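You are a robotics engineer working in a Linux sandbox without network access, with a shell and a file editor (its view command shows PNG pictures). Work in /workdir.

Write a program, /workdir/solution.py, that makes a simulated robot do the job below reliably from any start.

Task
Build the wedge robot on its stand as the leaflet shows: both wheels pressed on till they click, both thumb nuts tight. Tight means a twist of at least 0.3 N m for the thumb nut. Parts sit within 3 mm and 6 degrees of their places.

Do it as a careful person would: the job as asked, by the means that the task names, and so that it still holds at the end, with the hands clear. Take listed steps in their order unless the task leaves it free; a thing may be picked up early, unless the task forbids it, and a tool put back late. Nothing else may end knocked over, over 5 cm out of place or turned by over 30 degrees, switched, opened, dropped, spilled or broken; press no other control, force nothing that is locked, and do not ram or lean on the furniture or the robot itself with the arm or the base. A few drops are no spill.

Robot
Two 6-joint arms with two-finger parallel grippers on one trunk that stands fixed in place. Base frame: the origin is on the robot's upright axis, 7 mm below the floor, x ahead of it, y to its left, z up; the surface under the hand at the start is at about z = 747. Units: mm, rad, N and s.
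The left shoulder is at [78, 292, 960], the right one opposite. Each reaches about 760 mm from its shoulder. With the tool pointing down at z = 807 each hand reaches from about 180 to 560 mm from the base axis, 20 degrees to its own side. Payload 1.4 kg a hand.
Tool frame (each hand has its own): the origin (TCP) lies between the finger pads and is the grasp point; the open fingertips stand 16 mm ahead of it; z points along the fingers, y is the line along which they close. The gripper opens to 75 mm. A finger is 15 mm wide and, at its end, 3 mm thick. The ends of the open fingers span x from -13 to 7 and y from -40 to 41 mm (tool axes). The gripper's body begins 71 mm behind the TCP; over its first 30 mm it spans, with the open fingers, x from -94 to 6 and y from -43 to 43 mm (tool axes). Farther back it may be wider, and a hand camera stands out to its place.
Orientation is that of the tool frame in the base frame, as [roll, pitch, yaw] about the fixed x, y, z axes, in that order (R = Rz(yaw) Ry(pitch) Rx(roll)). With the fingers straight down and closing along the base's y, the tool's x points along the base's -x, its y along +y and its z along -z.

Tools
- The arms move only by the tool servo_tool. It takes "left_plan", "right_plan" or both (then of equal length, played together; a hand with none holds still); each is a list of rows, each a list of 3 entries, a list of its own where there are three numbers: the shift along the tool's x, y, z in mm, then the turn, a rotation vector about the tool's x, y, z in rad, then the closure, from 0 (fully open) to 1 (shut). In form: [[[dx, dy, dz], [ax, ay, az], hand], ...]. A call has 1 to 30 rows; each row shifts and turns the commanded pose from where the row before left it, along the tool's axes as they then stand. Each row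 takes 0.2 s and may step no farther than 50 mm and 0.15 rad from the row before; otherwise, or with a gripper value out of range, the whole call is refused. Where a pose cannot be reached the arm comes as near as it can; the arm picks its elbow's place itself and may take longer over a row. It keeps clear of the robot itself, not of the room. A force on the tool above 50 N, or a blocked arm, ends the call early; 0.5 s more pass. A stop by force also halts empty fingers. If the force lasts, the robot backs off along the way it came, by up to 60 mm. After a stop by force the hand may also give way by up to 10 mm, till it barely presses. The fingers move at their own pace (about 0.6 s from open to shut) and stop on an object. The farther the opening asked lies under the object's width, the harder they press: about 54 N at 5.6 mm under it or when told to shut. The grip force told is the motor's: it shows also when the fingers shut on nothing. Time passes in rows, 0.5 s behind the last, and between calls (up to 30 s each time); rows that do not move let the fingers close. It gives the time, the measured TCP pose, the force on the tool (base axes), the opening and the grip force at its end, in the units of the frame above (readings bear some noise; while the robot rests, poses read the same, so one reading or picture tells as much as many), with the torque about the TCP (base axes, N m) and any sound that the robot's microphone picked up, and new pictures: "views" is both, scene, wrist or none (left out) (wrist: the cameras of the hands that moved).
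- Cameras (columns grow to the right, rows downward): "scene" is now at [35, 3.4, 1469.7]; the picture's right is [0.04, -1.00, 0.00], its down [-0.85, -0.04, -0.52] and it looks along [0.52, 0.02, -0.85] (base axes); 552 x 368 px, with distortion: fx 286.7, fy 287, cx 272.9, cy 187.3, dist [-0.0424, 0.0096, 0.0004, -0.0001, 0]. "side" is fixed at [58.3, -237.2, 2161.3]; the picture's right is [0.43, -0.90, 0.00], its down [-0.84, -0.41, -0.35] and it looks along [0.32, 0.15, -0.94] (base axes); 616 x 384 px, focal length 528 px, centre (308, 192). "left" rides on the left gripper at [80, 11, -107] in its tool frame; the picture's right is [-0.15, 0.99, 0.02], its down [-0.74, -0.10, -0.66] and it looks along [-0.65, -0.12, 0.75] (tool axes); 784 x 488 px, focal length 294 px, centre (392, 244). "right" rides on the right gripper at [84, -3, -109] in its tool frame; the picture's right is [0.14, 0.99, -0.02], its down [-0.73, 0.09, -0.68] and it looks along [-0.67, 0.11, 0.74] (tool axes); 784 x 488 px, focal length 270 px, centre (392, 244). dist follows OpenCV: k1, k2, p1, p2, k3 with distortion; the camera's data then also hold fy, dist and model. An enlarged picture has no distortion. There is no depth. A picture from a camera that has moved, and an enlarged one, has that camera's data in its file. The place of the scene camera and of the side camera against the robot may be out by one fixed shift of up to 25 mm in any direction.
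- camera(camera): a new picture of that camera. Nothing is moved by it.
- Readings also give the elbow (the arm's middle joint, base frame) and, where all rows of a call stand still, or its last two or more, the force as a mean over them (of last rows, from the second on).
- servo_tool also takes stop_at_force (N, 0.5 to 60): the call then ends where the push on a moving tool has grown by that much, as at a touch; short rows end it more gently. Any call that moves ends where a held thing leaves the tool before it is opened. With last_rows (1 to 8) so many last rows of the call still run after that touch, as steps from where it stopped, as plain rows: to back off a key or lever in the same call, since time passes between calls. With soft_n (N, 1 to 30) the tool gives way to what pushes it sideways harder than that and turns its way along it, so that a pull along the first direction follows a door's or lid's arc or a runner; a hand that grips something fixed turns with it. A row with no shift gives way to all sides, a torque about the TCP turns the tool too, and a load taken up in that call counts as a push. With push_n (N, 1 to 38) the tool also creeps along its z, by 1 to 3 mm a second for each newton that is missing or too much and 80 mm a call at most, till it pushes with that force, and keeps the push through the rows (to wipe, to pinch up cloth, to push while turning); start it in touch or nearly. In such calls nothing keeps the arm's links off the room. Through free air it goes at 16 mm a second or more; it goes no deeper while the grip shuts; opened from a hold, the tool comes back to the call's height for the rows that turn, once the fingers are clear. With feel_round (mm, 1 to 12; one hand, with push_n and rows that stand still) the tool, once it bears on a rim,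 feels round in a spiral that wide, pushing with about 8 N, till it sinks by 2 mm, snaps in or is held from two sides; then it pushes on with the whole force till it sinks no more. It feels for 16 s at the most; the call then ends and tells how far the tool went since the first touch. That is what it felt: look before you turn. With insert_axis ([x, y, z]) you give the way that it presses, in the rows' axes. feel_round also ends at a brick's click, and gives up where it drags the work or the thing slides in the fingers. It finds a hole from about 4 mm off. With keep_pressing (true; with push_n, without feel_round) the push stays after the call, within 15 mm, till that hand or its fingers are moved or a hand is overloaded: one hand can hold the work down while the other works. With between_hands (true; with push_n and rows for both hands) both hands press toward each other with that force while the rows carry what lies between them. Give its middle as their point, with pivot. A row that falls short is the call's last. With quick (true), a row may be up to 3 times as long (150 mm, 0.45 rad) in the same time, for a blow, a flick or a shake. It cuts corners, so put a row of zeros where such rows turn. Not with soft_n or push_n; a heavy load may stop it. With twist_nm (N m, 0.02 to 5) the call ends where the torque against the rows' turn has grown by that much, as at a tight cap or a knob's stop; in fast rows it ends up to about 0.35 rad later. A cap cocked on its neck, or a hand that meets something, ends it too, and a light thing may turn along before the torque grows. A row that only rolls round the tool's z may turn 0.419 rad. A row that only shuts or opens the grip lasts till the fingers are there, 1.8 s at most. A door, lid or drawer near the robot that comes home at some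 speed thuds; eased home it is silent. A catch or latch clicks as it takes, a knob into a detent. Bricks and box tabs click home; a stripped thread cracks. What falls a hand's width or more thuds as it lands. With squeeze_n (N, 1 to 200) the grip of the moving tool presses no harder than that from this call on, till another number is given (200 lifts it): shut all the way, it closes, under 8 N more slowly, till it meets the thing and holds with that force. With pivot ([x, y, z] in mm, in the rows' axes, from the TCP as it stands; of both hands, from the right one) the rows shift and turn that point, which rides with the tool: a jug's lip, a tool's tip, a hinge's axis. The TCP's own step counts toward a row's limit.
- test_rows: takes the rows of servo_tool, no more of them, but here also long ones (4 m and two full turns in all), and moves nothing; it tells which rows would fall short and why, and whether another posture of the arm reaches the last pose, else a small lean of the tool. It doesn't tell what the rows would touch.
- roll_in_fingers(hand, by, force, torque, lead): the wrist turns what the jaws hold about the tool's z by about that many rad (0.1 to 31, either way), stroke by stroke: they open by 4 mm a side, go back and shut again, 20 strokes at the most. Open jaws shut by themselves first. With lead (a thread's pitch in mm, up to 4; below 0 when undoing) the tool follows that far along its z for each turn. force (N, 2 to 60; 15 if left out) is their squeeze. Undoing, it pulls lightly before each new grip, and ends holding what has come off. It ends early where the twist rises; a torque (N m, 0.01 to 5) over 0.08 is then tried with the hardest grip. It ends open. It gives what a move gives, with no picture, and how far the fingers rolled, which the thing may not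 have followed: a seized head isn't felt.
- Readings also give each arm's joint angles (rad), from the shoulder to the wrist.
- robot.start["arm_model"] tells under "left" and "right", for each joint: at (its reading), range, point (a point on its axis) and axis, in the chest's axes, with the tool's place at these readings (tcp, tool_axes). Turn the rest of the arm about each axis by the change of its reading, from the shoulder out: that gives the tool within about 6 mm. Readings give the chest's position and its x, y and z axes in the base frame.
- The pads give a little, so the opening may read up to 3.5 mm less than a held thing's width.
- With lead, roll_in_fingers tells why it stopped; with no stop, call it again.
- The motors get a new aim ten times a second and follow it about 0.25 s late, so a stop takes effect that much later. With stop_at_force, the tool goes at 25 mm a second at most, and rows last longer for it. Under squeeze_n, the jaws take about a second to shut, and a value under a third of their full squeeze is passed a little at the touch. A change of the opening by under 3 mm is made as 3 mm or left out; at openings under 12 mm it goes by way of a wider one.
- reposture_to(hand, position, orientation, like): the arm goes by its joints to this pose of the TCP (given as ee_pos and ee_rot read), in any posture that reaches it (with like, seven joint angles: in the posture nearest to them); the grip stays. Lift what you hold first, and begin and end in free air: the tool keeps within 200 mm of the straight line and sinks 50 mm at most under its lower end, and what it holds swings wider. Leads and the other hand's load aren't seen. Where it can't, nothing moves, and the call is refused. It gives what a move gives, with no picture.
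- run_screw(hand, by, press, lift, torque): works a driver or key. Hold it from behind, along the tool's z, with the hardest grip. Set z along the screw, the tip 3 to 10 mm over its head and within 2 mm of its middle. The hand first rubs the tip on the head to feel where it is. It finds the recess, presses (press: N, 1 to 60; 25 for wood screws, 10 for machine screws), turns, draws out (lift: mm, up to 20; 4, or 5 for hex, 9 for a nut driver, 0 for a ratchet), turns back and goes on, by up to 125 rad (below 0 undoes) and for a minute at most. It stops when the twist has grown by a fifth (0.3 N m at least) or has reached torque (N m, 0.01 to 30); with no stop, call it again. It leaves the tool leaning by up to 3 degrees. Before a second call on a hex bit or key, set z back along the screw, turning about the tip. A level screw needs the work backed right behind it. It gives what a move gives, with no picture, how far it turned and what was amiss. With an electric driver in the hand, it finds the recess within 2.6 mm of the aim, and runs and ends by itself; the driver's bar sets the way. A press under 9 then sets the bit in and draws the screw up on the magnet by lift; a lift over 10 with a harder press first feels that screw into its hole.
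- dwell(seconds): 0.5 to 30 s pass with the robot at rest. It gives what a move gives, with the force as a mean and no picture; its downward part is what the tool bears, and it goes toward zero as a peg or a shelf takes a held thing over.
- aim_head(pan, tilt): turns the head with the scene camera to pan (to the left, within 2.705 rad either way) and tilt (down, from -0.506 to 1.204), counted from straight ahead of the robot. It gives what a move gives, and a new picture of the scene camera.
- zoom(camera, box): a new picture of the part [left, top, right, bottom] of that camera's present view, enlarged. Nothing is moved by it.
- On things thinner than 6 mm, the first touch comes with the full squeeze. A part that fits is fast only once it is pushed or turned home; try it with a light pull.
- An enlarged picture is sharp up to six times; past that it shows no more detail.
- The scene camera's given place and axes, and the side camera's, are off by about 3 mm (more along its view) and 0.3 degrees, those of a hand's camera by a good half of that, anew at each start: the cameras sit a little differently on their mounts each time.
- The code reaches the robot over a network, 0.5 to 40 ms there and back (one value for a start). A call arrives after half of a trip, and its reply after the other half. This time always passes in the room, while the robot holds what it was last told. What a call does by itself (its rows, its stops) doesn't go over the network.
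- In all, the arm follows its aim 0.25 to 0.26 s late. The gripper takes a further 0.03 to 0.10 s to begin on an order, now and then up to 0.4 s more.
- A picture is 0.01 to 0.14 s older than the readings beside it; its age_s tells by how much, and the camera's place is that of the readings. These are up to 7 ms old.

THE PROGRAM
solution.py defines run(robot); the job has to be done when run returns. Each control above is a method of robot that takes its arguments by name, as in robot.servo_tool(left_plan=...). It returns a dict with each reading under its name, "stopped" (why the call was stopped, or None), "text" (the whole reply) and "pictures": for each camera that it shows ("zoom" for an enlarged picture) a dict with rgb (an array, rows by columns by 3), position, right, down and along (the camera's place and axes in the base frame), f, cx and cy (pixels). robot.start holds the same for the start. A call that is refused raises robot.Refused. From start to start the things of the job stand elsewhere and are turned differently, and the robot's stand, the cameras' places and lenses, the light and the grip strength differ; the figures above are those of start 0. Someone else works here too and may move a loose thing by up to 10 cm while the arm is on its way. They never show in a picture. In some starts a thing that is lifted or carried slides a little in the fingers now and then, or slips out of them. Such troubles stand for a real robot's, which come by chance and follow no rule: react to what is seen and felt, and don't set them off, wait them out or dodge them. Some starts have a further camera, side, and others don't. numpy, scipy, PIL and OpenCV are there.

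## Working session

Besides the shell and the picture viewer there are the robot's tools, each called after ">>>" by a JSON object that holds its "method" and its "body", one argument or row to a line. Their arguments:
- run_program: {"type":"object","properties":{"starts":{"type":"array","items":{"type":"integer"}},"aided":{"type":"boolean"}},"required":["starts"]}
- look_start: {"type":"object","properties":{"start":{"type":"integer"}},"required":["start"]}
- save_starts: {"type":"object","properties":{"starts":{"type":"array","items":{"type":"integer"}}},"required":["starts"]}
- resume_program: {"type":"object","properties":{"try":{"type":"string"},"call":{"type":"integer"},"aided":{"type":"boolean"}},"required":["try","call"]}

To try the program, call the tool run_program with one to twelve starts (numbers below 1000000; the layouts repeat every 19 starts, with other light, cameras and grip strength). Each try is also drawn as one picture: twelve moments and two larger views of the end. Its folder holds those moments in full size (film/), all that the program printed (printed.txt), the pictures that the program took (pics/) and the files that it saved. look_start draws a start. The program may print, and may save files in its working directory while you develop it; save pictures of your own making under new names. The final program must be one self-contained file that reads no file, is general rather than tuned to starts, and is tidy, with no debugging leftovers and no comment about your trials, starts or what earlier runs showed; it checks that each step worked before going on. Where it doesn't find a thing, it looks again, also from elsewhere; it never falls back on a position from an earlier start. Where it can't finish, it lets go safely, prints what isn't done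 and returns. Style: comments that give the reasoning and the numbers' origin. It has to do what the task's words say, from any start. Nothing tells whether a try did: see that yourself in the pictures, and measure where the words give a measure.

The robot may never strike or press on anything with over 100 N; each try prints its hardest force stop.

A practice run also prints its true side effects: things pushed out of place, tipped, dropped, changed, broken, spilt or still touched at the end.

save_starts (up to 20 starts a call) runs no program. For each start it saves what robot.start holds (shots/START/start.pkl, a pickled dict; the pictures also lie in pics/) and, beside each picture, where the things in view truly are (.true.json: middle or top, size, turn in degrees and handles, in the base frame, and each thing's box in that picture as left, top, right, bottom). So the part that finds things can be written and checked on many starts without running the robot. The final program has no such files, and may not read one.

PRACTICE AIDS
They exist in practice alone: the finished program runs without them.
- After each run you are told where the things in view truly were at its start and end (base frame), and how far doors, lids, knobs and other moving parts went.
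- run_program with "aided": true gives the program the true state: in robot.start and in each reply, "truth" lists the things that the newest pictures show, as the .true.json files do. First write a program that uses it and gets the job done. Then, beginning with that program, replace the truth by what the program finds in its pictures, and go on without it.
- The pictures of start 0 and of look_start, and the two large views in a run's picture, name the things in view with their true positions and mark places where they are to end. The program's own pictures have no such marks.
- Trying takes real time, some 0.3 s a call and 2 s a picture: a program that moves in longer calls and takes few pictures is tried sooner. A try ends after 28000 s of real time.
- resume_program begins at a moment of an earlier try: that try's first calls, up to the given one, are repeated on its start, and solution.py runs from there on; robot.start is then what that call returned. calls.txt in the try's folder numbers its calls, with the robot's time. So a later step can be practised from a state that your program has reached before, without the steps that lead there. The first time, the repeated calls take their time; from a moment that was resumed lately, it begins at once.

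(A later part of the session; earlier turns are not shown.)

```bash
cd /workdir && cat src/e_arm.py src/f_cal.py
```

```text
# ------------------------------------------------------------- the robot

TOOL_DOWN = np.diag([-1., 1, -1])
OPENING = 75.
# N mm per rad, from the force that is read against the joints' lag when the tool leans on something.
STIFFNESS = np.array([80, 80, 80, 10, 10, 10]) * 1e3
PALM = corners_of((-94, 6), (-48, 48), (-101, -66))


class Trouble(Exception):
    """A step did not work; the caller may try it afresh."""


class Arm:
    """One arm. Poses given to it and by it are true ones; only `read` and `aim` are in the motors' terms."""

    def __init__(self, rig, side):
        self.rig, self.side = rig, side
        self.sign = 1 if side == 'left' else -1
        model = rig.state['arm_model'][side]
        real = [0, 1, 3, 4, 5, 6]
        point, axis, at, span = (np.array(model[k])[real] for k in ('point', 'axis', 'at', 'range'))
        point = point + rig.state['chest position']
        tool = pose(Rotation.from_matrix(np.array(model['tool_axes']).T).as_matrix(),
                    np.add(model['tcp'], rig.state['chest position']))
        # The last two axes cross in the arm's plane, which gives the joints in closed form.
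        wrist = point[5] + axis[5] * (axis[5] @ (point[4] - point[5]))
        self.foot = np.r_[point[0, :2], point[1, 2]]
        self.links = norm([point[1] - self.foot, point[2] - point[1], point[3] - point[2], wrist - point[3]], axis=1)
        self.wrist = apply(inv(tool), wrist)
        q = self.angles(tool)
        sense = np.sign(rowdot(axis, self.joints(q)[1]))
        self.limits = np.sort(q[:, None] + sense[:, None] * (span - at[:, None]), axis=1)
        self.errors = np.zeros(9)
        self.mount = inv(self.read) @ camera_pose(rig.state['pictures'][side])
        self.aim = self.read
        self.closure = 0.
        self.held, self.hold = None, None

    def angles(self, T):
        """Swing, shoulder, elbow, wrist pitch, wrist tilt and roll for a tool pose (elbow 0: out of reach)."""
        _, upper, fore, neck = self.links
        wrist = apply(T, self.wrist) - self.foot
        swing = heading(wrist)
        R = rz(-swing) @ T[:3, :3]
        pitch = np.arctan2(R[0, 2], R[2, 2]) % (2 * np.pi)
        R = rotv([0, -pitch, 0]) @ R
        out = norm(wrist[:2]) - self.links[0] - neck * np.sin(pitch)
        up = wrist[2] - neck * np.cos(pitch)
        elbow = np.arccos(np.clip((out ** 2 + up ** 2 - upper ** 2 - fore ** 2) / (2 * upper * fore), -1, 1))
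        shoulder = np.arctan2(out, up) - np.arctan2(fore * np.sin(elbow), upper + fore * np.cos(elbow))
        return np.array([swing, shoulder, elbow, pitch - shoulder - elbow,
                         np.arctan2(-R[1, 2], R[2, 2]), np.arctan2(-R[0, 1], R[0, 0])])

    def joints(self, q):
        """The joints' places and axes, and the tool's pose."""
        steps = (np.zeros(3), self.links[0] * EX, *(length * EZ for length in self.links[1:]), np.zeros(3))
        R, p, places, axes = np.eye(3), self.foot, [], []
        for angle, step, axis in zip(q, steps, (EZ, EY, EY, EY, EX, EZ)):
            p = p + R @ step
            places.append(p)
            axes.append(R @ axis)
            R = R @ rotv(angle * axis)
        return np.array(places), np.array(axes), pose(R, p - R @ self.wrist)

    def tool_at(self, q):
        return self.joints(q)[2]

    def joint_error(self, q, errors=None):
        """True less read angles: a fixed offset each, and sag in step with the lever of the hand's weight."""
        errors = self.errors if errors is None else errors
        places, axes, tool = self.joints(q)
        lever = rowdot(np.cross(apply(tool, (-30, 0, -110)) - places, -EZ), axes) / 300
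        return errors[:6] + lever * errors[[8, 6, 7, 8, 8, 8]]

    def true_from(self, read, errors=None):
        q = self.angles(read)
        return self.tool_at(q + self.joint_error(q, errors)) @ inv(self.tool_at(q)) @ read

    def motor_angles(self, T):
        q = self.angles(T)
        return q - self.joint_error(q - self.joint_error(q))

    def room(self, T):
        """How far (rad) the nearest joint is from its end at this pose; below 0 it can't be reached."""
        q = self.angles(T)
        both = np.array([q, q - self.errors[:6]])
        # A nearly straight elbow can't be steered, so 0.3 rad counts as its end.
        return min((both - self.limits[:, 0]).min(), (self.limits[:, 1] - both).min(), both[:, 2].min() - .3) - .03

    @property
    def read(self):
        state = self.rig.state
        return pose(Rotation.from_euler('xyz', state[self.side + '_ee_rot']).as_matrix(), state[self.side + '_ee_pos'])

    @property
    def tool(self):
        return self.true_from(self.read)

    @property
    def width(self):
        return self.rig.state[self.side + '_gripper_width']

    @property
    def force(self):
        state = self.rig.state
        return np.array(state.get(self.side + '_mean force', state[self.side + '_force']))

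    def rows(self, aims):
        rows = []
        for aim in aims:
            step = as_six(inv(self.aim) @ aim)
            rows.append([step[:3].tolist(), step[3:].tolist(), float(self.closure)])
            self.aim = aim
        return rows

    def split(self, aims):
        """The same way in steps that one row may take."""
        steps, last = [], self.aim
        for aim in aims:
            move = as_six(inv(last) @ aim)
            count = int(max(norm(move[:3]) / 45, norm(move[3:]) / .14)) + 1
            steps += [last @ as_pose(move * (i + 1) / count) for i in range(count)]
            last = aim
        return steps

    def send(self, aims, **options):
        aims = self.split(aims)
        for i in range(0, len(aims), 30):
            reply = self.rig.call('servo_tool', **{self.side + '_plan': self.rows(aims[i:i + 30])}, **options)
            if reply['stopped']:
                self.aim = self.read
                break
        return reply

    def follow(self, poses, **options):
        return self.send([self.aim_for(T) for T in poses], **options)

    def pressing(self, aim, force, point, torque=(0, 0, 0)):
        """The aim that winds the soft joints up to this force (through a point in the tool's frame) and torque."""
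        q = self.angles(aim)
        places, axes, tool = self.joints(q + self.joint_error(q))
        load = rowdot(np.cross(apply(tool, point) - places, force) + torque, axes)
        return self.tool_at(q + load / STIFFNESS)

    def aim_for(self, T):
        return self.tool_at(self.motor_angles(T))

    def swing_to(self, goal, **options):
        a, b = self.angles(self.aim), self.motor_angles(goal)
        count = int(np.abs(b - a).max() / .1) + 1
        return self.send([self.tool_at(a + (b - a) * min(1, (i + 1) / count)) for i in range(count + 1)], **options)

    def look(self, point=None, radius=60):
        view = self.rig.picture(self.side, self.tool @ self.mount, point, radius)
        view.T = self.tool @ self.mount
        for corners in finger_shape(round(self.width)).hulls + [PALM]:
            view.cover(apply(self.tool, corners), 1.2 * view.pixels_per_mm(self.tool[:3, 3]))
        return view

    def seat_camera(self):
        """The fingers in the picture tell how the camera sits on this hand."""
        view = self.look(apply(self.tool, (-8, 0, -8)), 42)
        view.T = self.mount
        view.covered[:] = 0
        shape, prior = finger_shape(self.width), belief(1.7, .003, self.mount)
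        rough = seek(view, shape, [np.eye(4)], prior, 6, grain=.6)
        found = fit([view], shape, rough.T, prior, 1., expected=np.eye(4))
        if found.support > .7:
            self.mount = inv(found.T) @ self.mount
        return found.support > .7


class Rig:
    """The robot: its latest readings, its arms and its cameras."""

    def __init__(self, robot):
        self.robot, self.state = robot, robot.start
        self.lenses = dict(robot.start['pictures'])
        self.scene_fix = np.eye(4)
        self.arms = [Arm(self, side) for side in ('left', 'right')]

    def call(self, name, **arguments):
        try:
            reply = getattr(self.robot, name)(**arguments)
        except self.robot.Refused as refusal:
            raise Trouble(f'{name} was refused: {refusal}') from None
        if 'left_ee_pos' in reply:
            self.state = reply
        return reply

    def picture(self, camera, T, point, radius):
        """A view of the camera at pose T, enlarged round a point if one is given."""
        whole = View(self.lenses[camera], T)
        size = np.array([whole.width, whole.height])
        centre, half = size / 2, size / 2
        if point is not None:
            flat = (whole.project(point) - whole.centre) / whole.f
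            bend = 1 + self.lenses[camera].get('dist', [0])[0] * min(flat @ flat, 2)
            centre = whole.centre + whole.f * flat * bend
            half = radius * whole.pixels_per_mm(point) * np.sqrt(1 + flat ** 2)
            # Past six times an enlarged picture shows nothing more.
            half = size * np.clip((half / size).max(), 1 / 13, .5)
            centre = centre.clip(half, size - half)
        box = [int(round(x)) for x in np.r_[centre - half, centre + half]]
        return View(self.call('zoom', camera=camera, box=box)['pictures']['zoom'], T)

    def aim_head(self, pan, tilt):
        self.lenses['scene'] = self.call('aim_head', pan=float(pan), tilt=float(tilt))['pictures']['scene']

    def look(self, point=None, radius=60):
        return self.picture('scene', self.scene_fix @ camera_pose(self.lenses['scene']), point, radius)


# ------------------------------------------------------------ calibration

# The task gives the table as about 747 high, give or take a centimetre or so;
# board and stand add 28. It only aims the first looks.
ROUGH_CHASSIS_Z = 770.


def hsv_of(view):
    hsv = cv2.cvtColor(view.blurred(.8) / 255, cv2.COLOR_RGB2HSV)
    return hsv[..., 0], hsv[..., 1], hsv[..., 2]


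def shaken(view, shape, found, prior, others=()):
    """A fit can lock on the wrong side of a thin rail: try again from 3 mm to each side."""
    for _ in range(3):
        tries = [fit([view], shape, found.T @ shift(*(3 * d * axis)), prior, 2.5, others)
                 for axis in np.eye(3) for d in (1, -1)]
        best = max(tries, key=lambda f: f.support)
        if best.support < found.support + .02:
            break
        found = best
    return found


def park_pose(arm):
    swing = arm.sign * 62 * DEG
    return pose(rz(swing) @ TOOL_DOWN, np.r_[(arm.foot + rz(swing) @ (215 * EX))[:2], 1000])


def find_chassis(rig):
    """The chassis as the head camera sees it, good to some centimetres."""
    shape = chassis_shape(.96)
    whole = rig.look()
    hue, saturation, _ = hsv_of(whole)
    # It is the most deeply orange thing of its size on the table.
    orange = cv2.blur(saturation ** 2 * ((hue < 30) | (hue > 355)), (25, 25))
    places = whole.on_level(np.dstack(np.meshgrid(np.arange(whole.width), np.arange(whole.height))),
                            ROUGH_CHASSIS_Z + 15)
    orange[(np.abs(places[..., 0] - 450) > 250) | (np.abs(places[..., 1]) > 420)] = 0
    for _ in range(4):
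        v, u = np.unravel_index(orange.argmax(), orange.shape)
        cv2.circle(orange, (int(u), int(v)), 30, 0, -1)
        view = rig.look(places[v, u], 125)
        guesses = [pose(rz(yaw * DEG), places[v, u] - 15 * EZ + view.ray(view.project(places[v, u])) * nearer)
                   for yaw in range(-150, -29, 3) for nearer in (-30, 0, 30)]
        prior = belief(40, (.005, .005, .1))
        found = shaken(view, shape, seek(view, shape, guesses, prior, 45, grain=1.6), prior)
        if found.support > .55:
            return found.T
    raise Trouble('the chassis was not found')


class Calibration:
    """The joints' errors, the hand cameras' seats, the kit's size and the chassis's place, from looks at it."""

    # Spreads: joint offsets and sag (rad), then what the fingers leave open of a camera's seat (mm, rad).
    ARM = np.r_[[.02] * 3, [.07] * 3, [.015] * 3, [.3] * 3, [.003] * 3]

    def __init__(self, rig, rough):
        self.rig, self.rough = rig, rough
        self.shape = chassis_shape(1.)
        self.spread = np.r_[.03, 25, 25, 25, .01, self.ARM, self.ARM]
        self.values = np.zeros(len(self.spread))
        self.looks, self.mounts = [], {}

    def unpack(self, values):
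        values = values * self.spread
        place = pose(rz(heading(self.rough[:3, 0]) + values[4]), self.rough[:3, 3] + values[1:4])
        return .96 + values[0], place, dict(zip(self.rig.arms, values[5:].reshape(2, -1)))

    def expected(self, values, arm, read):
        """The full-size chassis that would look the same to the hand's camera, in that camera's frame."""
        scale, place, arms = self.unpack(values)
        T = inv(arm.true_from(read, arms[arm][:9]) @ as_pose(arms[arm][9:]) @ self.mounts[arm]) @ place
        return pose(T[:3, :3], T[:3, 3] / scale)

    def misses(self, values):
        return np.array([as_six(inv(self.expected(values, arm, read)) @ found.T)
                         for arm, read, _, found in self.looks])

    def solve(self):
        trust = np.array([[min(1, found.support / .7) ** 4] for *_, found in self.looks])
        # This model of the arm is good to some 0.7 mm and 0.003 rad.
        error = np.r_[[.7] * 3, [.003] * 3]
        for _ in range(3):
            self.values = least_squares(lambda x: np.r_[(self.misses(x) / error * trust).ravel(), x],
                                        self.values, max_nfev=4).x
            trust = np.minimum(trust, 3 / np.abs(self.misses(self.values) / error).max(1, keepdims=True))
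        self.scale, self.place, arms = self.unpack(self.values)
        for arm, mount in self.mounts.items():
            arm.errors, arm.mount = arms[arm][:9], as_pose(arms[arm][9:]) @ mount

    def measure(self, arm, read, view, doubt):
        T = self.expected(self.values, arm, read)
        middle = apply(T, self.shape.middle)
        rolls = np.arange(-doubt, doubt + 1) * 2.5 * DEG
        guesses = [shift(*(middle * (1 + farther))) @ turn(*(unit(middle) * roll)) @ shift(*-middle) @ T
                   for roll in rolls for farther in np.arange(-min(doubt, 3), min(doubt, 3) + 1) * .04]
        prior = belief(20, .1)
        return shaken(view, self.shape, seek(view, self.shape, guesses, prior, 6 + 12 * doubt, grain=1.5), prior)

    def look(self, arm):
        count = sum(look[0] is arm for look in self.looks)
        doubt = (6, 4, 3, 2, 1)[min(count, 4)]
        view = arm.look(self.unpack(self.values)[1][:3, 3] + 15 * EZ, 90 + 8 * doubt)
        view.T = np.eye(4)
        self.looks.append((arm, arm.read, view, self.measure(arm, arm.read, view, doubt)))
        self.solve()

    def viewpoints(self, arm):
        """Poses that turn every joint a good way: share of the way out, height, yaw, lean out and lean aside."""
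        for share, height, yaw, out, aside in ((.75, 170, 0, 15, 0), (.85, 150, -50, 20, 15), (1, 110, -95, 15, 0),
                                               (1, 90, -30, 35, -15), (1, 90, 95, 25, 0), (.9, 110, 50, 5, -15),
                                               (.55, 130, 0, 0, 20)):
            for more in range(0, 50, 5):
                place = self.unpack(self.values)[1][:3, 3]
                way = (place - arm.foot) * (1, 1, 0)
                lean = rotv(rz(heading(way)) @ (aside * DEG, -(out + more) * DEG, 0))
                R = lean @ rz(heading(way) + yaw * DEG) @ TOOL_DOWN
                T = pose(R, place - (1 - share) * way + height * EZ)
                if arm.room(T) > .05:
                    yield T
                    break

    def run(self):
        for arm in self.rig.arms:
            for T in self.viewpoints(arm):
                arm.swing_to(T)
                if arm not in self.mounts and arm.seat_camera():
                    self.mounts[arm] = arm.mount
                if arm in self.mounts:
                    self.look(arm)
            arm.swing_to(park_pose(arm))
        self.looks = [(arm, read, view, max(found, self.measure(arm, read, view, 0), key=lambda f: f.support))
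                      for arm, read, view, found in self.looks]
        self.solve()
        view = self.rig.look(self.rough[:3, 3] + 15 * EZ, 105)
        eye = view.T[:3, 3]
        seen = fit([view], chassis_shape(self.scale),
                   pose(self.rough[:3, :3], eye + (self.rough[:3, 3] - eye) * self.scale / .96), belief(20, .01))
        self.rig.scene_fix = self.place @ inv(seen.T)
```

```bash
cd /workdir && cat src/g_kit.py src/h_bench.py dev/harness.py tools/build.sh
```

```text
# --------------------------------------------------------------- the kit

class Grip:
    """The tool's pose in a part's frame, the width between the pads, and how much less it is liked."""

    def __init__(self, T, width, cost):
        self.T, self.width, self.cost = T, width, cost


def grips_from_above(spot, width, yaws, cost=0., leans=range(-30, 46, 5)):
    """Grips whose fingertips reach down to a spot; a lean above 0 lowers the camera's side."""
    grips = []
    for yaw, lean in product(yaws, leans):
        R = rz(yaw * DEG) @ TOOL_DOWN @ rotv([0, -lean * DEG, 0])
        # The pads' middle lies 10 mm ahead of the TCP, the tips' corners 16.3 mm, and 7 mm to each side.
        low = min((R @ (x, 0, 16.3))[2] for x in (-7, 7))
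        grips.append(Grip(pose(R, np.subtract(spot, (*(10 * R[:2, 2]), low))), width, cost + (lean / 20) ** 2))
    return grips


class Kind:
    """A sort of part: its shape, the turns that leave it the same, its grips, and its seats on the chassis."""

    def __init__(self, name, shape, turns, grips, seats):
        self.name, self.shape, self.turns, self.grips, self.seats = name, shape, turns, grips, seats


def kit(scale):
    """The leaflet's parts in the leaflet's order. Chassis frame: x to the right, y to the motors, z up."""
    def grips(spot, width, *more, **options):
        return grips_from_above(scale * np.array(spot), scale * width, *more, **options)

    def seat(x, y, z, yaw=0):
        return pose(rz(yaw * DEG), scale * np.array([x, y, z]))

    def turns(count, axis=EZ):
        return [turn(*(axis * 2 * np.pi * k / count)) for k in range(count)]

    return [
        Kind('motor', motor_shape(scale), turns(4, EX),
             grips((-12, 0, -1.5), 22, [180]) + grips((-12, 0, -4), 22, [0], 1),
             [seat(-66.5, 34, 15, 180), seat(66.5, 34, 15)]),
        Kind('wheel', wheel_shape(scale), turns(36, EX), grips((0, 0, -9), 48, [0, 180]),
             [seat(-80.5, 34, 15, 180), seat(80.5, 34, 15)]),
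        Kind('receiver', labelled_box(scale, 14, 12, 19, 1.8, (12.57, 7.34), GREEN), turns(2),
             grips((0, 0, 8), 24, [0, 180]) + grips((0, 0, 8), 28, [90, 270]), [seat(40, -16, 4)]),
        Kind('battery', labelled_box(scale, 28, 15, 21, 2.3, (24.9, 9.2), BLUE), turns(2),
             grips((0, 0, 8.5), 30, [0, 180]) + grips((0, 0, 8.5), 56, [90, 270], .5), [seat(-22, -16, 4)]),
        Kind('ramp', ramp_shape(scale), turns(1),
             grips((0, -41, -12.5), 13.5, [90], leans=range(0, 46, 5))
             + grips((0, -41, -12.5), 13.5, [270], .5, leans=range(-30, 16, 5)), [seat(0, -63, 28)]),
        Kind('plate', plate_shape(scale), turns(2),
             grips((0, 0, 7), 13.3, [0, 180]) + grips((0, 0, 7), 63.4, [90, 270], 4), [seat(0, 0, 28)]),
        Kind('nut', nut_shape(scale), turns(6), grips((0, 0, 4), 27, [0]), [seat(0, -63, 32), seat(0, 63, 32)]),
    ]


class Part:
    def __init__(self, kind, T):
        self.kind, self.shape, self.T = kind, kind.shape, T
        self.seat = None

    @property
    def middle(self):
        return apply(self.T, self.shape.middle)


# ------------------------------------------------- the bench and the ways

def block(xs, ys, zs):
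    s = Shape()
    s.solid(corners_of(xs, ys, zs), 0)
    return s.finish()


@lru_cache(None)
def hand_points(opening):
    """Points on the fingers' edges, the palm, the wrist and the camera, in the tool's frame."""
    cuts = np.array([(16.3, -7.2, 0, 3.5), (-10.9, -31, 1.2, 8.2), (-31, -49, 2, 17), (-55, -92, 3, 27)])
    points = []
    for z in np.r_[16.3:-20:-4, -22:-56:-5.5]:
        rear, inner, outer = (np.interp(-z, -cuts[:, 0], cuts[:, k]) for k in (1, 2, 3))
        across = [d * (opening / 2 + y) for d in (1, -1) for y in (inner, outer)]
        points.append(corners_of((rear, (rear + 6.6) / 2, 6.6), across, [z]))
    points.append(corners_of((-94, -44, 6), (-48, 0, 48), (-71, -101)))
    points += [corners_of([-44 + 38 * np.cos(a)], [38 * np.sin(a)], range(-110, -211, -10))
               for a in np.arange(8) * np.pi / 4]
    points.append(corners_of((66, 110), (-30, 0, 30), (-150, -135, -120, -105)))
    return np.vstack(points)


class Bench:
    """What is known to stand where, and the ways that keep clear of it."""

    def __init__(self, rig, scale, place):
        self.rig, self.scale, self.place = rig, scale, place
        self.kinds = kit(scale)
        self.chassis = chassis_shape(scale)
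        self.parts = []
        # The board is 780 x 330 x 9 and carries the chassis 20 above it, 10 behind its middle.
        self.board = place @ shift(0, -10 * scale, -20 * scale)
        self.board_z = self.board[2, 3]
        self.table_z = self.board_z - 9 * scale
        self.fixtures = [(block(*scale * np.array([(-390, 390), (-165, 165), (-60, 0)])), self.board),
                         (block(*scale * np.array([(-80, 80), (-58, -12), (-60, 7)])), place)]
        # The plate that carries the arms, with 8 mm to spare.
        self.shelf = block((-200, 168), (-408, 408), (0, 901))

    def things(self, *but):
        """Shapes and poses of the chassis and of all parts that are not in a hand."""
        but += tuple(arm.held for arm in self.rig.arms)
        return [(self.chassis, self.place)] + [(p.shape, p.T) for p in self.parts if p not in but]

    def clearance(self, points, *but):
        """The least distance of these points to the chassis and the parts, and to what lies under them."""
        least = 30.
        for shape, T in self.things(*but):
            near = points[norm(points - apply(T, shape.middle), axis=1) < shape.reach + least]
            if len(near):
                least = min(least, shape.gap(apply(inv(T), near)).min())
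        ground = min(shape.gap(apply(inv(T), points)).min() for shape, T in self.fixtures)
        return min(least, self.shelf.gap(points).min()), min(ground, points[:, 2].min() - self.table_z)

    def behind(self, points):
        """How far these points reach into the space behind the board, where the leaflet leans."""
        local = apply(inv(self.board), points)
        return max(0, (local[:, 1] - 165 * self.scale - .3 * local[:, 2]).max())

    def outline(self, arm):
        points = hand_points(round(arm.width))
        if arm.held:
            points = np.vstack([points, apply(arm.hold, arm.held.shape.corners)])
        return points

    def raised(self, arm, T):
        """The pose over T at which the hand and its load pass over everything on the bench."""
        points = self.outline(arm)
        # The plate's handle is the highest thing, 49 mm over the chassis's foot; the arm may trail by 15.
        T = shift(0, 0, max(0, self.place[2, 3] + 65 - apply(T, points)[:, 2].min())) @ T
        for _ in range(40):
            outward = unit((T[:3, 3] - arm.foot) * (1, 1, 0))
            if self.shelf.gap(apply(T, points)).min() < 6:
                T = shift(0, 0, 5) @ T
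            elif arm.angles(T)[2] < .3:
                T = shift(*(-3 * outward)) @ T
            else:
                break
        return T

    def travel(self, arm, goal, **options):
        """Up, across by the joints, and down to the goal."""
        here = arm.true_from(arm.aim)
        a, b = self.raised(arm, here), self.raised(arm, goal)
        qa, qb = arm.angles(a), arm.angles(b)
        count = int(max(np.abs(qb - qa).max() / .12, norm(b[:3, 3] - a[:3, 3]) / 35)) + 1
        across = []
        for share in np.arange(1, count + 1) / count:
            T = arm.tool_at(qa + share * (qb - qa))
            T[2, 3] = a[2, 3] + share * (b[2, 3] - a[2, 3])
            across.append(self.raised(arm, T))
        return arm.follow(straight(here, a, 20) + [a] + across + [b] + straight(b, goal, 15) + [goal], **options)

    def cost_at(self, arm, T, opening, *but):
        """How unhandy this pose of the tool is; None where it can't be taken."""
        if T[2, 2] > -.6:
            return None
        room = min(arm.room(T), arm.room(shift(0, 0, 20) @ T))
        if room < .03:
            return None
        points = apply(T, hand_points(round(opening)))
        things, ground = self.clearance(points, *but)
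        if things < .5 or ground < 1.5:
            return None
        return .3 / room + 6 / (things + 1) + self.behind(points) / 10


# ---- development harness (never part of the final file)
import pickle, time, os, traceback
np.set_printoptions(precision=2,suppress=True,linewidth=220)
LOG=[]; TAG=['']; VIEWS=[]; BASE=[0]; TRUTH={}
_logf=open('dev.txt','w',buffering=1)
def say(*a): print(f'[{len(LOG)+BASE[0]}]',*[round(float(x),2) if isinstance(x,float) else x for x in a],file=_logf)
def six(T):
    s=as_six(T); s[3:]/=DEG; return s
_call=Rig.call
def _logged(self,name,**k):
    r=_call(self,name,**k)
    LOG.append(dict(name=name,tag=TAG[0],args=k,state={a:b for a,b in self.state.items() if a not in('pictures','text','truth')},truth=r.get('truth'),text=r['text'],aim={a.side:a.aim.copy() for a in self.arms},tool={a.side:a.tool for a in self.arms}))
    if r['stopped']: say('STOP',name,r['stopped'])
    if name!='zoom':
        for l in r['text'].split('\n'):
            if l and not l.startswith(('t:','left_','right_','chest','head pan','left joints','right joints')): say('   TEXT',l[:250])
    return r
Rig.call=_logged
_picture=Rig.picture
def _pic(self,camera,T,point,radius):
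    v=_picture(self,camera,T,point,radius)
    VIEWS.append(dict(n=len(LOG)+BASE[0],tag=TAG[0],camera=camera,T=T.copy(),f=v.f,cx=v.centre[0]+.5,cy=v.centre[1]+.5,tool={a.side:a.tool for a in self.arms},width={a.side:a.width for a in self.arms},mount={a.side:a.mount for a in self.arms},truth=LOG[-1]['truth'],fits=[]))
    v.log=VIEWS[-1]
    return v
Rig.picture=_pic
_fit=fit
def fit(views,shape,T,*a,**k):
    F=_fit(views,shape,T,*a,**k)
    for v in views:
        if hasattr(v,'log'): v.log['fits'].append((getattr(shape,'name','?'),inv(v.T)@F.T,F.support,F.length))
    return F
def save(**k): pickle.dump(dict(log=LOG,views=VIEWS,**k),open('log.pkl','wb'))
def name_shapes(bench):
    bench.chassis.name='chassis'
    for k in bench.kinds: k.shape.name=k.name
def setup(robot):
    rig=Rig(robot); rig.first=robot.start; t=time.time()
    for a in rig.arms: a.swing_to(park_pose(a))
    rig.aim_head(0,1.05)
    cal=Calibration(rig,find_chassis(rig)); say('rough',six(cal.rough)); cal.run()
    say('scale',round(cal.scale*100,2),'place',six(cal.place),'time',time.time()-t,'scenefix',apply(rig.scene_fix,cal.place[:3,3])-cal.place[:3,3],six(rig.scene_fix)[3:])
    for a in rig.arms: say(a.side,a.errors/DEG)
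    say(np.array([l[3].support for l in cal.looks]),np.sqrt((cal.misses(cal.values)**2).mean(0))/[1,1,1,DEG,DEG,DEG])
    bench=Bench(rig,cal.scale,cal.place); name_shapes(bench)
    return bench
def checkpoint(bench,label):
    rig=bench.rig; n=len(LOG)+BASE[0]; say('CHECKPOINT',label,n)
    pickle.dump(dict(n=n,t=rig.state['t'],first=rig.first,lenses=rig.lenses,fix=rig.scene_fix,scale=bench.scale,place=bench.place,state=rig.state,
      parts=[(p.kind.name,p.T,None if p.seat is None else [i for i,s in enumerate(p.kind.seats) if s is p.seat][0]) for p in bench.parts],
      arms=[dict(errors=a.errors,mount=a.mount,aim=a.aim,closure=a.closure,hold=a.hold,held=None if a.held is None else bench.parts.index(a.held)) for a in rig.arms]),open(f'cp_{n}.pkl','wb'))
def restore(robot,path):
    D=pickle.load(open(path,'rb')); BASE[0]=D['n']
    class F: start=D['first']
    rig=Rig(F); rig.first=D['first']; rig.robot=robot; rig.state=robot.start if 'left_ee_pos' in robot.start else D['state']; rig.lenses=D['lenses']; rig.scene_fix=D['fix']
    bench=Bench(rig,D['scale'],D['place']); name_shapes(bench); K={k.name:k for k in bench.kinds}
    for name,T,seat in D['parts']:
        p=Part(K[name],T); p.seat=None if seat is None else K[name].seats[seat]; bench.parts.append(p)
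    for a,d in zip(rig.arms,D['arms']):
        a.__dict__.update(d); a.held=None if d['held'] is None else bench.parts[d['held']]
    return bench
def truth_parts(bench):
    bench.rig.look(); K={k.name:k for k in bench.kinds}; K['pack']=K['battery']
    for t in {(t['name'],round(t['centre'][1]/10)):t for e in LOG for t in e['truth'] or []}.values():
        k=K.get(t['name'].split()[-1])
        if 'chassis' in t['name']: say('true chassis',t['centre'],t['yaw'],t['foot_top_z'])
        if not k: continue
        yaws={'motor':(0,180),'wheel':(90,270),'ramp':(0,180)}.get(k.name,(0,))
        G=[pose(rz((t['yaw']+y)*DEG),t['centre'])@shift(*-k.shape.middle) for y in yaws]
        if len(G)>1:
            V=bench.rig.look(np.array(t['centre']),60); Fs=[seek(V,k.shape,[g],belief(4,.02),12,level=True) for g in G]; say(k.name,t['yaw'],[round(f.support,2) for f in Fs]); G=[G[np.argmax([f.support for f in Fs])]]
        bench.parts.append(Part(k,G[0]))
#!/bin/bash
# build.sh [experiment files...]
cd /workdir; cat src/*.py > solution.py
if [ $# -gt 0 ]; then cat dev/harness.py "$@" >> solution.py; fi
python3 -m py_compile solution.py
```

```bash
cd /workdir && cat dev/hands0.py dev/x4.py
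```

```text
def open_for(grip,spare=22): return min(OPENING,grip.width+spare)
def choices(bench,part,seat,arms=None):
    out=[]
    for arm in arms or bench.rig.arms:
        for grip in part.kind.grips:
            ups=[t for t in part.kind.turns if (part.T@t)[2,2]>.99*max((part.T@u)[2,2] for u in part.kind.turns)]
            takes=[(c+(22-sp)/8,i,sp) for i,t in enumerate(ups) for sp in (22,10) if (c:=bench.cost_at(arm,part.T@t@grip.T,open_for(grip,sp),part)) is not None]
            if not takes: continue
            goals=[bench.place@seat@t for t in part.kind.turns if t[2,2]>.999]
            puts=[(c,i) for i,g in enumerate(goals) if (c:=bench.cost_at(arm,g@grip.T,grip.width+5,part)) is not None]
            if not puts: continue
            a,b=min(takes),min(puts)
            out.append((a[0]+b[0]+grip.cost,arm,grip,ups[a[1]],open_for(grip,a[2]),inv(bench.place)@goals[b[1]]))
    return sorted(out,key=lambda x:x[0])
def settle(arm,goal,tol=1.2,n=3):
    for i in range(n):
        e=as_six(inv(arm.tool)@goal)
        if norm(e[:3])<tol: break
        say('   settle',six(inv(arm.tool)@goal))
        arm.send([arm.aim@as_pose(e*.8)]*2)
    say('   settled',six(inv(arm.tool)@goal))
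def fingers(arm,opening,**k):
    arm.closure=1-opening/OPENING; return arm.send([arm.aim]*2,**k)
def pick(bench,part,arm,grip,t,opening,squeeze=200):
    part.T=part.T@t
    T=part.T@grip.T; arm.closure=1-opening/OPENING
    hov=bench.raised(arm,T); low=shift(0,0,40)@T
    bench.travel(arm,low if arm.room(low)>0 else hov); say('aim-read',six(inv(arm.read)@arm.aim))
    V=arm.look(part.middle,part.shape.reach+20)
    F=seek(V,part.shape,[part.T],belief(6,.03),14,bench.things(part),grain=.9)
    if F.support<.5:
        arm.look(); nm={'battery':'pack'}.get(part.kind.name,part.kind.name); tt=min((x for x in LOG[-1]['truth'] if nm in x['name'] and x['centre'][2]<bench.place[2,3]+8),key=lambda x:norm(x['centre']-part.middle)); say('MOVED',tt)
        V=arm.look(np.array(tt['centre']),60); F=seek(V,part.shape,[pose(rz(y*DEG),tt['centre'])@shift(*-part.shape.middle) for y in range(0,360,6)],belief(6,.03),14,level=True); part.T=F.T; raise Trouble('moved')
    say('seen',part.kind.name,F.support,six(inv(part.T)@F.T)); part.T=F.T
    T=part.T@grip.T
    arm.follow(straight(arm.tool,shift(0,0,25)@T,10)+straight(shift(0,0,25)@T,shift(0,0,1)@T,8)); settle(arm,T)
    arm.hold=inv(arm.tool)@part.T
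    fingers(arm,0,squeeze_n=squeeze); say('width',arm.width,grip.width,bench.rig.state[arm.side+'_gripper_force']); arm.held=part
def measure(bench,arm,seat,span=6,held=True):
    part=arm.held; V=arm.look((apply(arm.tool@arm.hold,part.shape.middle)*2+bench.place[:3,3])/3,max(65,part.shape.reach*.8))
    P=seek(V,part.shape,[arm.tool@arm.hold],belief(2,.04),span,grain=.8) if span>3 else fit([V],part.shape,arm.tool@arm.hold,belief(1,.02),span,bench.things())
    arm.hold=inv(arm.tool)@P.T; others=bench.things()[1:]+[(part.shape,P.T)]
    C=lock(V,bench.chassis,bench.place,belief(3,.008),others)
    say('  part',P.support,P.length,'chassis',C.support,C.length,six(inv(bench.place)@C.T),'REL',six(inv(C.T@seat)@P.T),'F',arm.force); bench.place=C.T
    return inv(C.T@seat)@P.T
def nudge(arm,goal,gain=1.,rows=2,**k):
    return arm.send([arm.aim@as_pose(gain*as_six(inv(arm.tool)@goal))]*rows,**k)
def start_no(): return os.getcwd().split('start')[-1]
def release(bench,arm,spare=9):
    part=arm.held; part.T=arm.tool@arm.hold; w=arm.width
    arm.send([arm.read]*3); fingers(arm,min(75,w+spare)); arm.held=None
def relay(bench,part,seat):
    best=None; T0=part.T; side=np.sign(seat[0,3]) or -1
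    spots=[apply(bench.board,(side*x,y,0)) for x in range(130,300,15) for y in range(-20,100,15)]
    ring=np.array([(r*np.cos(a),r*np.sin(a),8) for r in np.linspace(0,part.shape.reach+10,3) for a in np.arange(12)*np.pi/6])
    spot=max(spots,key=lambda s:min(20,bench.clearance(s+ring,part)[0])-s[0]/50)
    for yaw in range(0,360,30):
        part.T=pose(rz(yaw*DEG),spot+EZ*(1-part.shape.corners[:,2].min()))@shift(*-part.shape.middle*(1,1,0)); mid=part.T
        ch=choices(bench,part,seat); part.T=T0
        if not ch: continue
        c1=choices(bench,part,inv(bench.place)@mid)
        if c1 and (best is None or c1[0][0]+ch[0][0]<best[0]): best=(c1[0][0]+ch[0][0],c1[0])
    say('relay',best[0]); _,arm,grip,t,opening,goal=best[1]
    pick(bench,part,arm,grip,t,opening); T=bench.place@goal@inv(arm.hold)
    bench.travel(arm,shift(0,0,10)@T); arm.follow(straight(shift(0,0,10)@T,shift(0,0,-8)@T,3)); say('down',six(inv(bench.place@goal)@arm.tool@arm.hold))
    release(bench,arm,20)
def fetch(bench,K,seat):
    part=min((p for p in bench.parts if p.kind is K and p.seat is None),key=lambda p:norm(p.middle-(bench.place@seat)[:3,3]))
    ch=choices(bench,part,seat); say(K.name,'choices',len(ch),[(round(float(c[0]),1),c[1].side,round(c[2].cost,1)) for c in ch[:4]])
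    if not ch or ch[0][0]>8: relay(bench,part,seat); ch=choices(bench,part,seat)
    _,arm,grip,t,opening,goal=ch[0]
    for o in bench.rig.arms:
        if o is not arm and norm(o.tool[:3,3]-park_pose(o)[:3,3])>30: bench.travel(o,park_pose(o))
    try: pick(bench,part,arm,grip,t,opening); arm.grip=grip
    except Trouble: return fetch(bench,K,seat)
    return arm,goal
def align(bench,arm,goal,off,tol=.6,n=4):
    for i in range(n):
        T=bench.place@goal@off@inv(arm.hold)
        arm.follow(straight(arm.true_from(arm.aim),T,3)+[T]*3)
        rel=measure(bench,arm,goal,2.5); e=as_six(inv(off)@rel)
        if norm(e[:2])<tol: break
    return rel
def wiggle_in(bench,arm,goal,force=4,radius=4):
    T=bench.place@goal@inv(arm.hold); h=(arm.tool@arm.hold)[2,3]-(bench.place@goal)[2,3]; aims=[]; pt=apply(arm.hold,arm.held.shape.middle if arm.held.kind.name!='ramp' else (0,0,0))
    for i in range(30):
        r=radius*min(i/22,(28-i)/4 if i<28 else 0); a=i*np.pi/3
        aims.append(arm.pressing(arm.aim_for(shift(r*np.cos(a),r*np.sin(a),h*max(0,1-(i+1)/10))@T),-EZ*force*np.clip((i-9)/16,0,1),pt))
    arm.send(aims)
    return measure(bench,arm,goal,2.5)
def put(bench,arm,goal,seat,stages):
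    part=arm.held
    bench.travel(arm,bench.place@goal@shift(0,0,4)@stages[0]@inv(arm.hold)); measure(bench,arm,goal); say('hold',six(arm.grip.T@arm.hold))
    for off in stages[:-1]: align(bench,arm,goal,off,n=1)
    for k in range(5):
        align(bench,arm,goal,stages[-1],1.2,2); say('wiggle'); rel=wiggle_in(bench,arm,goal)
        if rel[2,3]<2: break
    release(bench,arm); part.seat=seat
    arm.follow(straight(arm.tool,shift(0,0,30)@arm.tool,6)); V=arm.look(part.middle,70)
    P=fit([V],part.shape,part.T,belief(2,.03),3,bench.things(part)); C=lock(V,bench.chassis,bench.place,belief(3,.008),bench.things()[1:])
    say('RESULT',part.kind.name,P.support,C.support,six(inv(C.T@goal)@P.T)); part.T=bench.place@goal

def lock(V,shape,T,prior,others):
    ray=unit(apply(T,shape.middle)-V.T[:3,3])
    return max(fit([V],shape,T,prior,6,others),seek(V,shape,[shift(*(ray*d))@T for d in(-3,0,3)],prior,7,others,grain=.9),key=lambda f:f.support)
def tr(bench,name,near):
    c=[x for x in LOG[-1]['truth'] or [] if name in x['name']]
    if not c: return None
    t=min(c,key=lambda x:norm(x['centre']-near)); return t['centre'],t['yaw'],t['tilt'],t['foot_top_z']
def run(robot):
    try:
        bench=restore(robot,f'/workdir/runs/012_start{start_no()}/cp_178.pkl'); L,R=bench.rig.arms
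        W=[p for p in bench.parts if p.kind.name=='wheel']; w=min(W,key=lambda p:p.middle[1]); w.T=w.T@turn(0,0,np.pi)
        for nm,seat,spot in (('motor',bench.kinds[0].seats[0],(-18,0,11)),('pack',bench.kinds[3].seats[0],(0,0,21))):
            p=apply(bench.place@seat,spot); T=pose(bench.place[:3,:3]@TOOL_DOWN,p+16*EZ); L.closure=.9
            bench.travel(L,shift(0,0,10)@T)
            for f in (0,4,8,15):
                L.send([L.pressing(L.aim_for(T),-f*EZ,(0,0,16))]*5); say(nm,f,six(inv(T)@L.tool),L.force,tr(bench,nm,p))
            L.follow([T,T,shift(0,0,10)@T])
        K=bench.kinds[1]; seat=K.seats[0]
        arm,goal=fetch(bench,K,seat)
        bench.travel(arm,bench.place@goal@shift(22,0,3)@inv(arm.hold)); measure(bench,arm,goal); say('hold',six(arm.grip.T@arm.hold))
        align(bench,arm,goal,shift(16,0,0),.1,2)
        checkpoint(bench,'wheel hover')
        T=bench.place@goal@inv(arm.hold); G=(bench.place@goal)[:3,:3]; pt=arm.hold[:3,3]; aims=[]
        for i in range(30):
            r=4*min(i/22,(28-i)/4 if i<28 else 0); a=i*np.pi/3
            aims.append(arm.pressing(arm.aim_for(shift(*G@(max(8,15-i),r*np.cos(a),1.5*r*np.sin(a)))@T),-G[:,0]*2*np.clip((i-7)/16,0,1),pt))
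        arm.send(aims); rel=measure(bench,arm,goal,2.5)
        for f in (4,7,10,13,16,20,24):
            if rel[0,3]>10.5 and f>4: break
            T=bench.place@goal@shift(max(0,rel[0,3]),0,0)@inv(arm.hold)
            r=arm.send([arm.pressing(arm.aim_for(T),-G[:,0]*(f-3*max(0,1-i/4)),pt) for i in range(1,9)]); say('press',f,arm.force,tr(bench,'wheel',T[:3,3]),tr(bench,'motor',T[:3,3]),tr(bench,'chassis',T[:3,3])); rel=measure(bench,arm,goal,2.5)
            if 'click' in r['text'] or r['stopped']: break
        arm.send(straight(arm.aim,arm.read,10)); measure(bench,arm,goal,2.5)
        release(bench,arm,16); arm.follow(straight(arm.tool,shift(0,0,40)@arm.tool,6)); arm.look(T[:3,3],70)
    except Exception: say(traceback.format_exc())
    finally: save(place=bench.place,scale=bench.scale)
```

```bash
cd /workdir && cat tools/show.py tools/lib.py; cat dev/x5.py; cat runs/013_start2/dev.txt | cut -c1-260 | tail -40; ls runs/013_start2 runs/012_start2
```

```text
# show.py run n1 n2 ... : pictures of these calls with the last fit of each shape
exec(open('/workdir/tools/lib.py').read())
D=load(sys.argv[1]); sh={k.name:k.shape for k in kit(D['scale'])}; sh['chassis']=chassis_shape(D['scale'])
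args=[a for a in sys.argv[2:] if '=' not in a]; opt=dict(a.split('=') for a in sys.argv[2:] if '=' in a); ims=[]; lab=[]
for a in args:
    lo,hi=(list(map(int,a.split('-')))*2)[:2] if '-' in a else (int(a),int(a))
    for v in D['views']:
        if lo<=v['n']<=hi:
            V=view_of(v); best={}
            for n,T,s,l in v['fits']:
                if n in sh and (n not in best or s>best[n][1]-float(opt.get('tol',.05))): best[n]=(T,s,l)
            if v['camera']!='scene':
                for c in finger_shape(round(v['width'][v['camera']])).hulls+[PALM]: V.cover(apply(v['tool'][v['camera']],c),2)
            ims.append(V.rgb if 'raw' in opt else draw(V,[(sh[n],V.T@b[0]) for n,b in best.items()])); lab.append(f"{v['n']} {v['camera']} "+' '.join(f'{n} {b[1]:.2f}/{b[2]:.0f}' for n,b in best.items()))
sheet(ims,opt.get('out','/workdir/tmp/a.png'),min(len(ims),int(opt.get('cols',3))),float(opt.get('s',.75)),lab)
import sys,glob,os,pickle,time,json
sys.path.insert(0,'/workdir/tools')
from logv import sheet,ortho
for _f in sorted(glob.glob('/workdir/src/*.py')): exec(compile(open(_f).read(),_f,'exec'))
np.set_printoptions(precision=2,suppress=True,linewidth=170)
def draw(view,items,others=(),up=1,cover=True):
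    im=view.rgb.copy()
    if cover:
        cs,_=cv2.findContours(view.covered,cv2.RETR_LIST,cv2.CHAIN_APPROX_NONE); cv2.drawContours(im,cs,-1,(255,0,255),1)
    im=cv2.resize(im,None,fx=up,fy=up,interpolation=cv2.INTER_CUBIC)
    for k,(shape,T) in enumerate(items):
        e=Edges(view,shape,T,list(others)+[x for j,x in enumerate(items) if j!=k])
        if len(e.at)==0: continue
        pl,st=e.search(3); hit=(np.abs(pl)<3*np.hypot(.3,.08*e.zoom)[:,None]).any(1)
        for p,h in zip(e.pixel,hit):
            cv2.circle(im,tuple(np.round(((p+.5)*up-.5)*16).astype(int)),18,(0,255,0) if h else (0,100,255),-1,cv2.LINE_AA,4)
    return im
def six(T):
    s=as_six(T); s[3:]/=DEG; return s
def readpose(state,side): return pose(Rotation.from_euler('xyz',state[side+'_ee_rot']).as_matrix(),state[side+'_ee_pos'])
def bundle(build,P,free,items,span=1.,iters=3,sig=2.):
    """items: list of [view,T,scale]; refines P and T in place."""
    P0=dict(P)
    for it in range(iters):
        n=len(free); H=np.eye(n)/sig**2; g=np.array([(P0[k]-P[k]) for k in free])/sig**2
        cache={}; sup=[]
        for item in items:
            view,T,s=item[:3]; oth=item[3] if len(item)>3 else ()
            if s not in cache:
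                var=[]
                for k in free:
                    m=build({**P,k:P[k]+.002},s); m.solids=[]; var.append(m)
                cache[s]=(build(P,s),var)
            m,var=cache[s]
            F=fit([view],m,T,belief(20,.2),span,oth); item[1]=T=F.T; sup.append(F.support)
            e=Edges(view,m,T,oth)
            if len(e.at)<10: continue
            pl,st=e.search(np.clip(span*np.median(e.zoom),3,45))
            tr=st/(1+(pl/np.maximum(span*e.zoom*.5,.9)[:,None])**2)**2; pk=tr.argmax(1); r=np.arange(len(pk))
            w=tr[r,pk]*e.weight/8/np.hypot(.3,.08*e.zoom)**2; res=pl[r,pk]
            eye=apply(inv(T),view.T[:3,3]); Jp=np.zeros((len(res),n))
            for j,mv in enumerate(var):
                if len(mv.at)!=len(m.at): continue
                at,*_,idx=mv.seen_from(eye); full=np.full((len(m.at),3),np.nan); full[idx]=at
                d=rowdot((full[e.index]-e.at)/.002,e.slope[:,:3]); Jp[:,j]=np.where(np.abs(d)<10*e.zoom,d,0)
            Jp=np.nan_to_num(Jp); A=e.slope; AA=np.linalg.inv(A.T@(A*w[:,None])+belief(20,.2)); B=Jp.T@(A*w[:,None])
            H+=Jp.T@(Jp*w[:,None])-B@AA@B.T; g+=Jp.T@(w*res)-B@AA@(A.T@(w*res))
        d=np.linalg.solve(H,g)
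        for k,x in zip(free,d): P[k]+=1.3*x
    sd=np.sqrt(np.diag(np.linalg.inv(H)))
    print('span',span,'support',np.round(np.percentile(sup,[0,25,50,100]),2),' '.join(f'{k}={P[k]:.2f}'+(f'(±{e:.2f})' if e>.08 else '') for k,e in zip(free,sd)))
    return sup
def load(run):
    run=run if '/' in run else sorted(glob.glob(f'/workdir/runs/{run}*'))[0]
    D=pickle.load(open(run+'/log.pkl','rb')); fs=sorted(glob.glob(run+'/pics/*_zoom.png'),key=lambda f:int(os.path.basename(f).split('_')[0]))
    for v,f in zip(D['views'],fs[len(fs)-len(D['views']):]): v['file']=f
    return D
def view_of(v):
    return View(dict(rgb=cv2.imread(v['file'])[...,::-1],f=v['f'],cx=v['cx'],cy=v['cy']),v['T'])
class FakeRobot:
    class Refused(Exception): pass
    def __init__(s,n): s.start=pickle.load(open(f'/workdir/shots/{n}/start.pkl','rb'))
def plane_img(V,T,xr,yr,res,grid=10,gain=1.):
    gx=np.arange(xr[0],xr[1],1/res)+.5/res; gy=np.arange(yr[0],yr[1],1/res)+.5/res; X,Y=np.meshgrid(gx,gy)
    im=cv2.remap(V.rgb,V.project(apply(T,np.dstack([X,Y,0*X]))).astype(np.float32),None,cv2.INTER_CUBIC)
    im=np.clip(im*gain,0,255).astype(np.uint8); o=im.copy()
    for k in range(-500,500,grid):
        u=int((k-xr[0])*res);v=int((k-yr[0])*res); cv2.line(o,(u,0),(u,9999),(0,255,255),1); cv2.line(o,(0,v),(9999,v),(0,255,255),1)
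    im=cv2.addWeighted(im,.8,o,.2,0)
    for k in range(-500,500,grid):
        u=int((k-xr[0])*res);v=int((k-yr[0])*res); cv2.putText(im,str(k),(u-8,im.shape[0]-4),0,.35,(255,0,0),1); cv2.putText(im,str(k),(2,v+3),0,.35,(255,0,0),1)
    return im
def run(robot):
    rig=Rig(robot); A=rig.arms[0]; rng=np.random.default_rng(0)
    for a in rig.arms: a.swing_to(park_pose(a))
    T=pose(rz(-82*DEG)@TOOL_DOWN@rotv([0,-.3,0]),(430,40,900)); A.swing_to(T); q0=A.angles(T)
    def rep(tag): say(tag,((A.angles(A.read)-q0)*1000).round(1),A.read[:3,3]-T[:3,3],np.array(rig.state['left_force']))
    for i in range(4): rep('rest'); rig.call('dwell',seconds=.5)
    for d in (2,4,6,8,10,12,14,16,20,24,20,16,12,8,4,0,-4,-8):
        A.send([A.tool_at(q0+d*.001)]*2); rep(f'cmd {d:3}')
        if d in(10,20,4):
            for i in range(3): rig.call('dwell',seconds=.5); rep('  dwell')
    for name in ('plain','slow','decay','decay_slow'):
        out=[]
        for k in range(10):
            off=A.angles(shift(*rng.normal(size=3)*8)@T)-q0; A.send([A.tool_at(q0+off)]*3)
            amp=np.array([8,25,-25,15,15,15])*.001
            if name=='plain': qs=[q0]*5
            if name=='slow': qs=[q0+off*max(0,1-i/10) for i in range(1,15)]
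            if name=='decay': qs=[q0+amp*(-1)**i*max(0,1-i/14) for i in range(17)]
            if name=='decay_slow': qs=[q0+amp*(-1)**(i//2)*max(0,1-i/24) for i in range(27)]
            A.send([A.tool_at(q) for q in qs]); out.append(np.r_[(A.angles(A.read)-q0)*1000,A.read[:3,3]-T[:3,3]])
        say(name,np.mean(out,0),np.std(out,0))
[181] motor 0 [ 3.86 -3.4  -3.06 -0.26 -0.4  -0.34] [-1.59  0.97  1.01] ([443.0, -14.0, 781.0], -15.0, 90, [770.0, 792.0])
[182] motor 4 [ 4.5  -3.53 -2.45  0.12 -0.24 -0.34] [-0.06  0.06  6.11] ([443.0, -14.0, 781.0], 30.0, 90, [770.0, 792.0])
[183] motor 8 [ 4.78 -5.12 -0.99  0.58  0.17 -0.23] [-1.61  0.67  8.59] ([443.0, -14.0, 781.0], 28.0, 90, [770.0, 792.0])
[184] motor 15 [ 4.32 -5.06 -0.5   0.39 -0.09 -0.23] [-1.26  0.5  15.7 ] ([443.0, -14.0, 781.0], 39.0, 90, [770.0, 792.0])
[187] pack 0 [ 0.64  0.35 -5.92 -0.17 -0.36 -0.05] [ 0.4  -1.28  4.4 ] ([398.0, -51.0, 783.0], -82.0, 1, [773.0, 794.0])
[188] pack 4 [ 0.23 -0.48 -5.25 -0.01 -0.23  0.06] [-0.94  0.13  5.61] ([398.0, -51.0, 783.0], -82.0, 1, [772.0, 794.0])
[189] pack 8 [ 0.36 -0.39 -3.14  0.   -0.34 -0.05] [ 0.48 -1.22  9.8 ] ([398.0, -50.0, 781.0], -82.0, 1, [770.0, 792.0])
[190] pack 15 [ 0.55 -0.99 -0.95  0.47  0.01 -0.05] [-0.84 -0.03 15.93] ([398.0, -51.0, 781.0], -82.0, 0, [770.0, 791.0])
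[191] wheel choices 0 []
[191] relay 9.36
[193] aim-read [0.38 0.54 0.5  0.08 0.25 0.01]
[194] seen wheel 0.99 [ 3.08  0.57  1.13  0.16 -0.25  0.59]
[195]    settle [ 0.76  0.76  0.62 -0.17  0.08  0.01]
[196]    settle [ 1.15 -0.8  -0.74  0.05  0.06  0.13]
[197]    settled [ 0.19 -0.79 -0.62  0.    0.05  0.01]
[198] width 46.0 48.01 50.4
[201] down [ 0.44 -0.21  0.12 -0.26  0.28  0.31]
[205] aim-read [-0.43 -1.24  1.67  0.4  -0.33 -0.08]
[206] seen wheel 0.92 [ 1.43  1.38 -2.78  0.18 -1.05 -0.05]
[207]    settle [ 0.28 -0.98  2.07  0.3   0.21 -0.08]
[208]    settled [-0.8   0.79  0.1  -0.01 -0.05  0.26]
[209] width 46.2 48.01 49.9
[211]   part 0.9 253.38 chassis 0.73 433.12 [ 2.25 -2.51 -1.8   0.14  0.46  0.04] REL [23.12 -2.06  6.32  0.17 -0.12 -0.56] F [0.9 0.2 1.6]
[211] hold [-2.61  0.09  0.76 -0.08 -0.48 -0.48]
[213]   part 0.92 253.4 chassis 0.79 397.3 [ 0.51 -0.25  0.52  0.02  0.04  0.22] REL [18.69 -0.04 -1.2   0.36 -0.17 -0.37] F [-1.23  0.76  0.36]
[215]   part 0.92 253.39 chassis 0.72 409.51 [ 0.02 -0.11 -0.2  -0.05 -0.07  0.09] REL [18.04 -2.32 -0.64 -0.08 -0.18 -0.13] F [ 0.78 -0.06 -0.44]
[215] CHECKPOINT wheel hover 215
[217]   part 0.92 253.42 chassis 0.82 431.8 [ 1.25  1.15  0.86  0.07 -0.06 -1.38] REL [12.33  1.27 -2.72 -0.03 -0.48  1.66] F [-0.4  2.1 -0.4]
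[218] press 4 [-1.08  3.72 -0.06] ([440.0, 24.0, 780.0], 11.0, 91, [752.0, 808.0]) ([446.0, -16.0, 783.0], -84.0, 87, [770.0, 795.0]) ([418.0, -71.0, 788.0], -84.0, 0, [766.0, 809.0])
[219]   part 0.91 253.41 chassis 0.76 444.86 [ 2.49 -1.13 -0.11 -0.01 -0.26 -0.31] REL [14.34 -0.5  -0.12  0.    0.05  0.22] F [-1.08  3.72 -0.06]
[221]   part 0.91 253.42 chassis 0.82 419.71 [-3.78  2.13 -0.62 -0.11  0.3   0.42] REL [12.35  0.54 -1.13  0.07  0.05  0.12] F [0.1 0.  0.1]
runs/012_start2:
calls.txt
cp_178.pkl
dev.txt
film
film.png
log.pkl
pics
printed.txt
solution.py

runs/013_start2:
calls.txt
cp_215.pkl
dev.txt
film
film.png
log.pkl
pics
printed.txt
solution.py
```

View /workdir/start0/pics/000_scene.png

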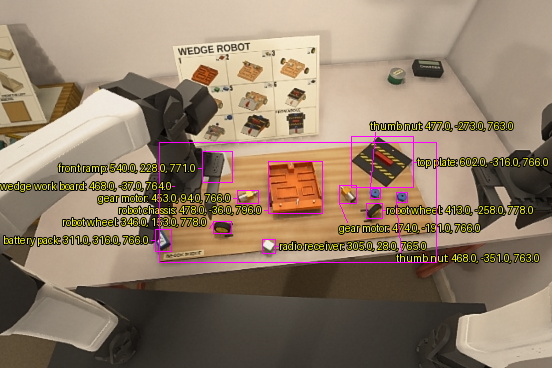

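```bash
cd /workdir && python3 tools/show.py 013_start2 206 211 215 217 219 225 cols=3 s=.75 && ls runs/013_start2/film
```

```text
00_293s.png
01_309s.png
02_326s.png
03_326s.png
04_344s.png
05_364s.png
06_383s.png
07_403s.png
08_425s.png
09_425s.png
10_448s.png
11_450s.png
```

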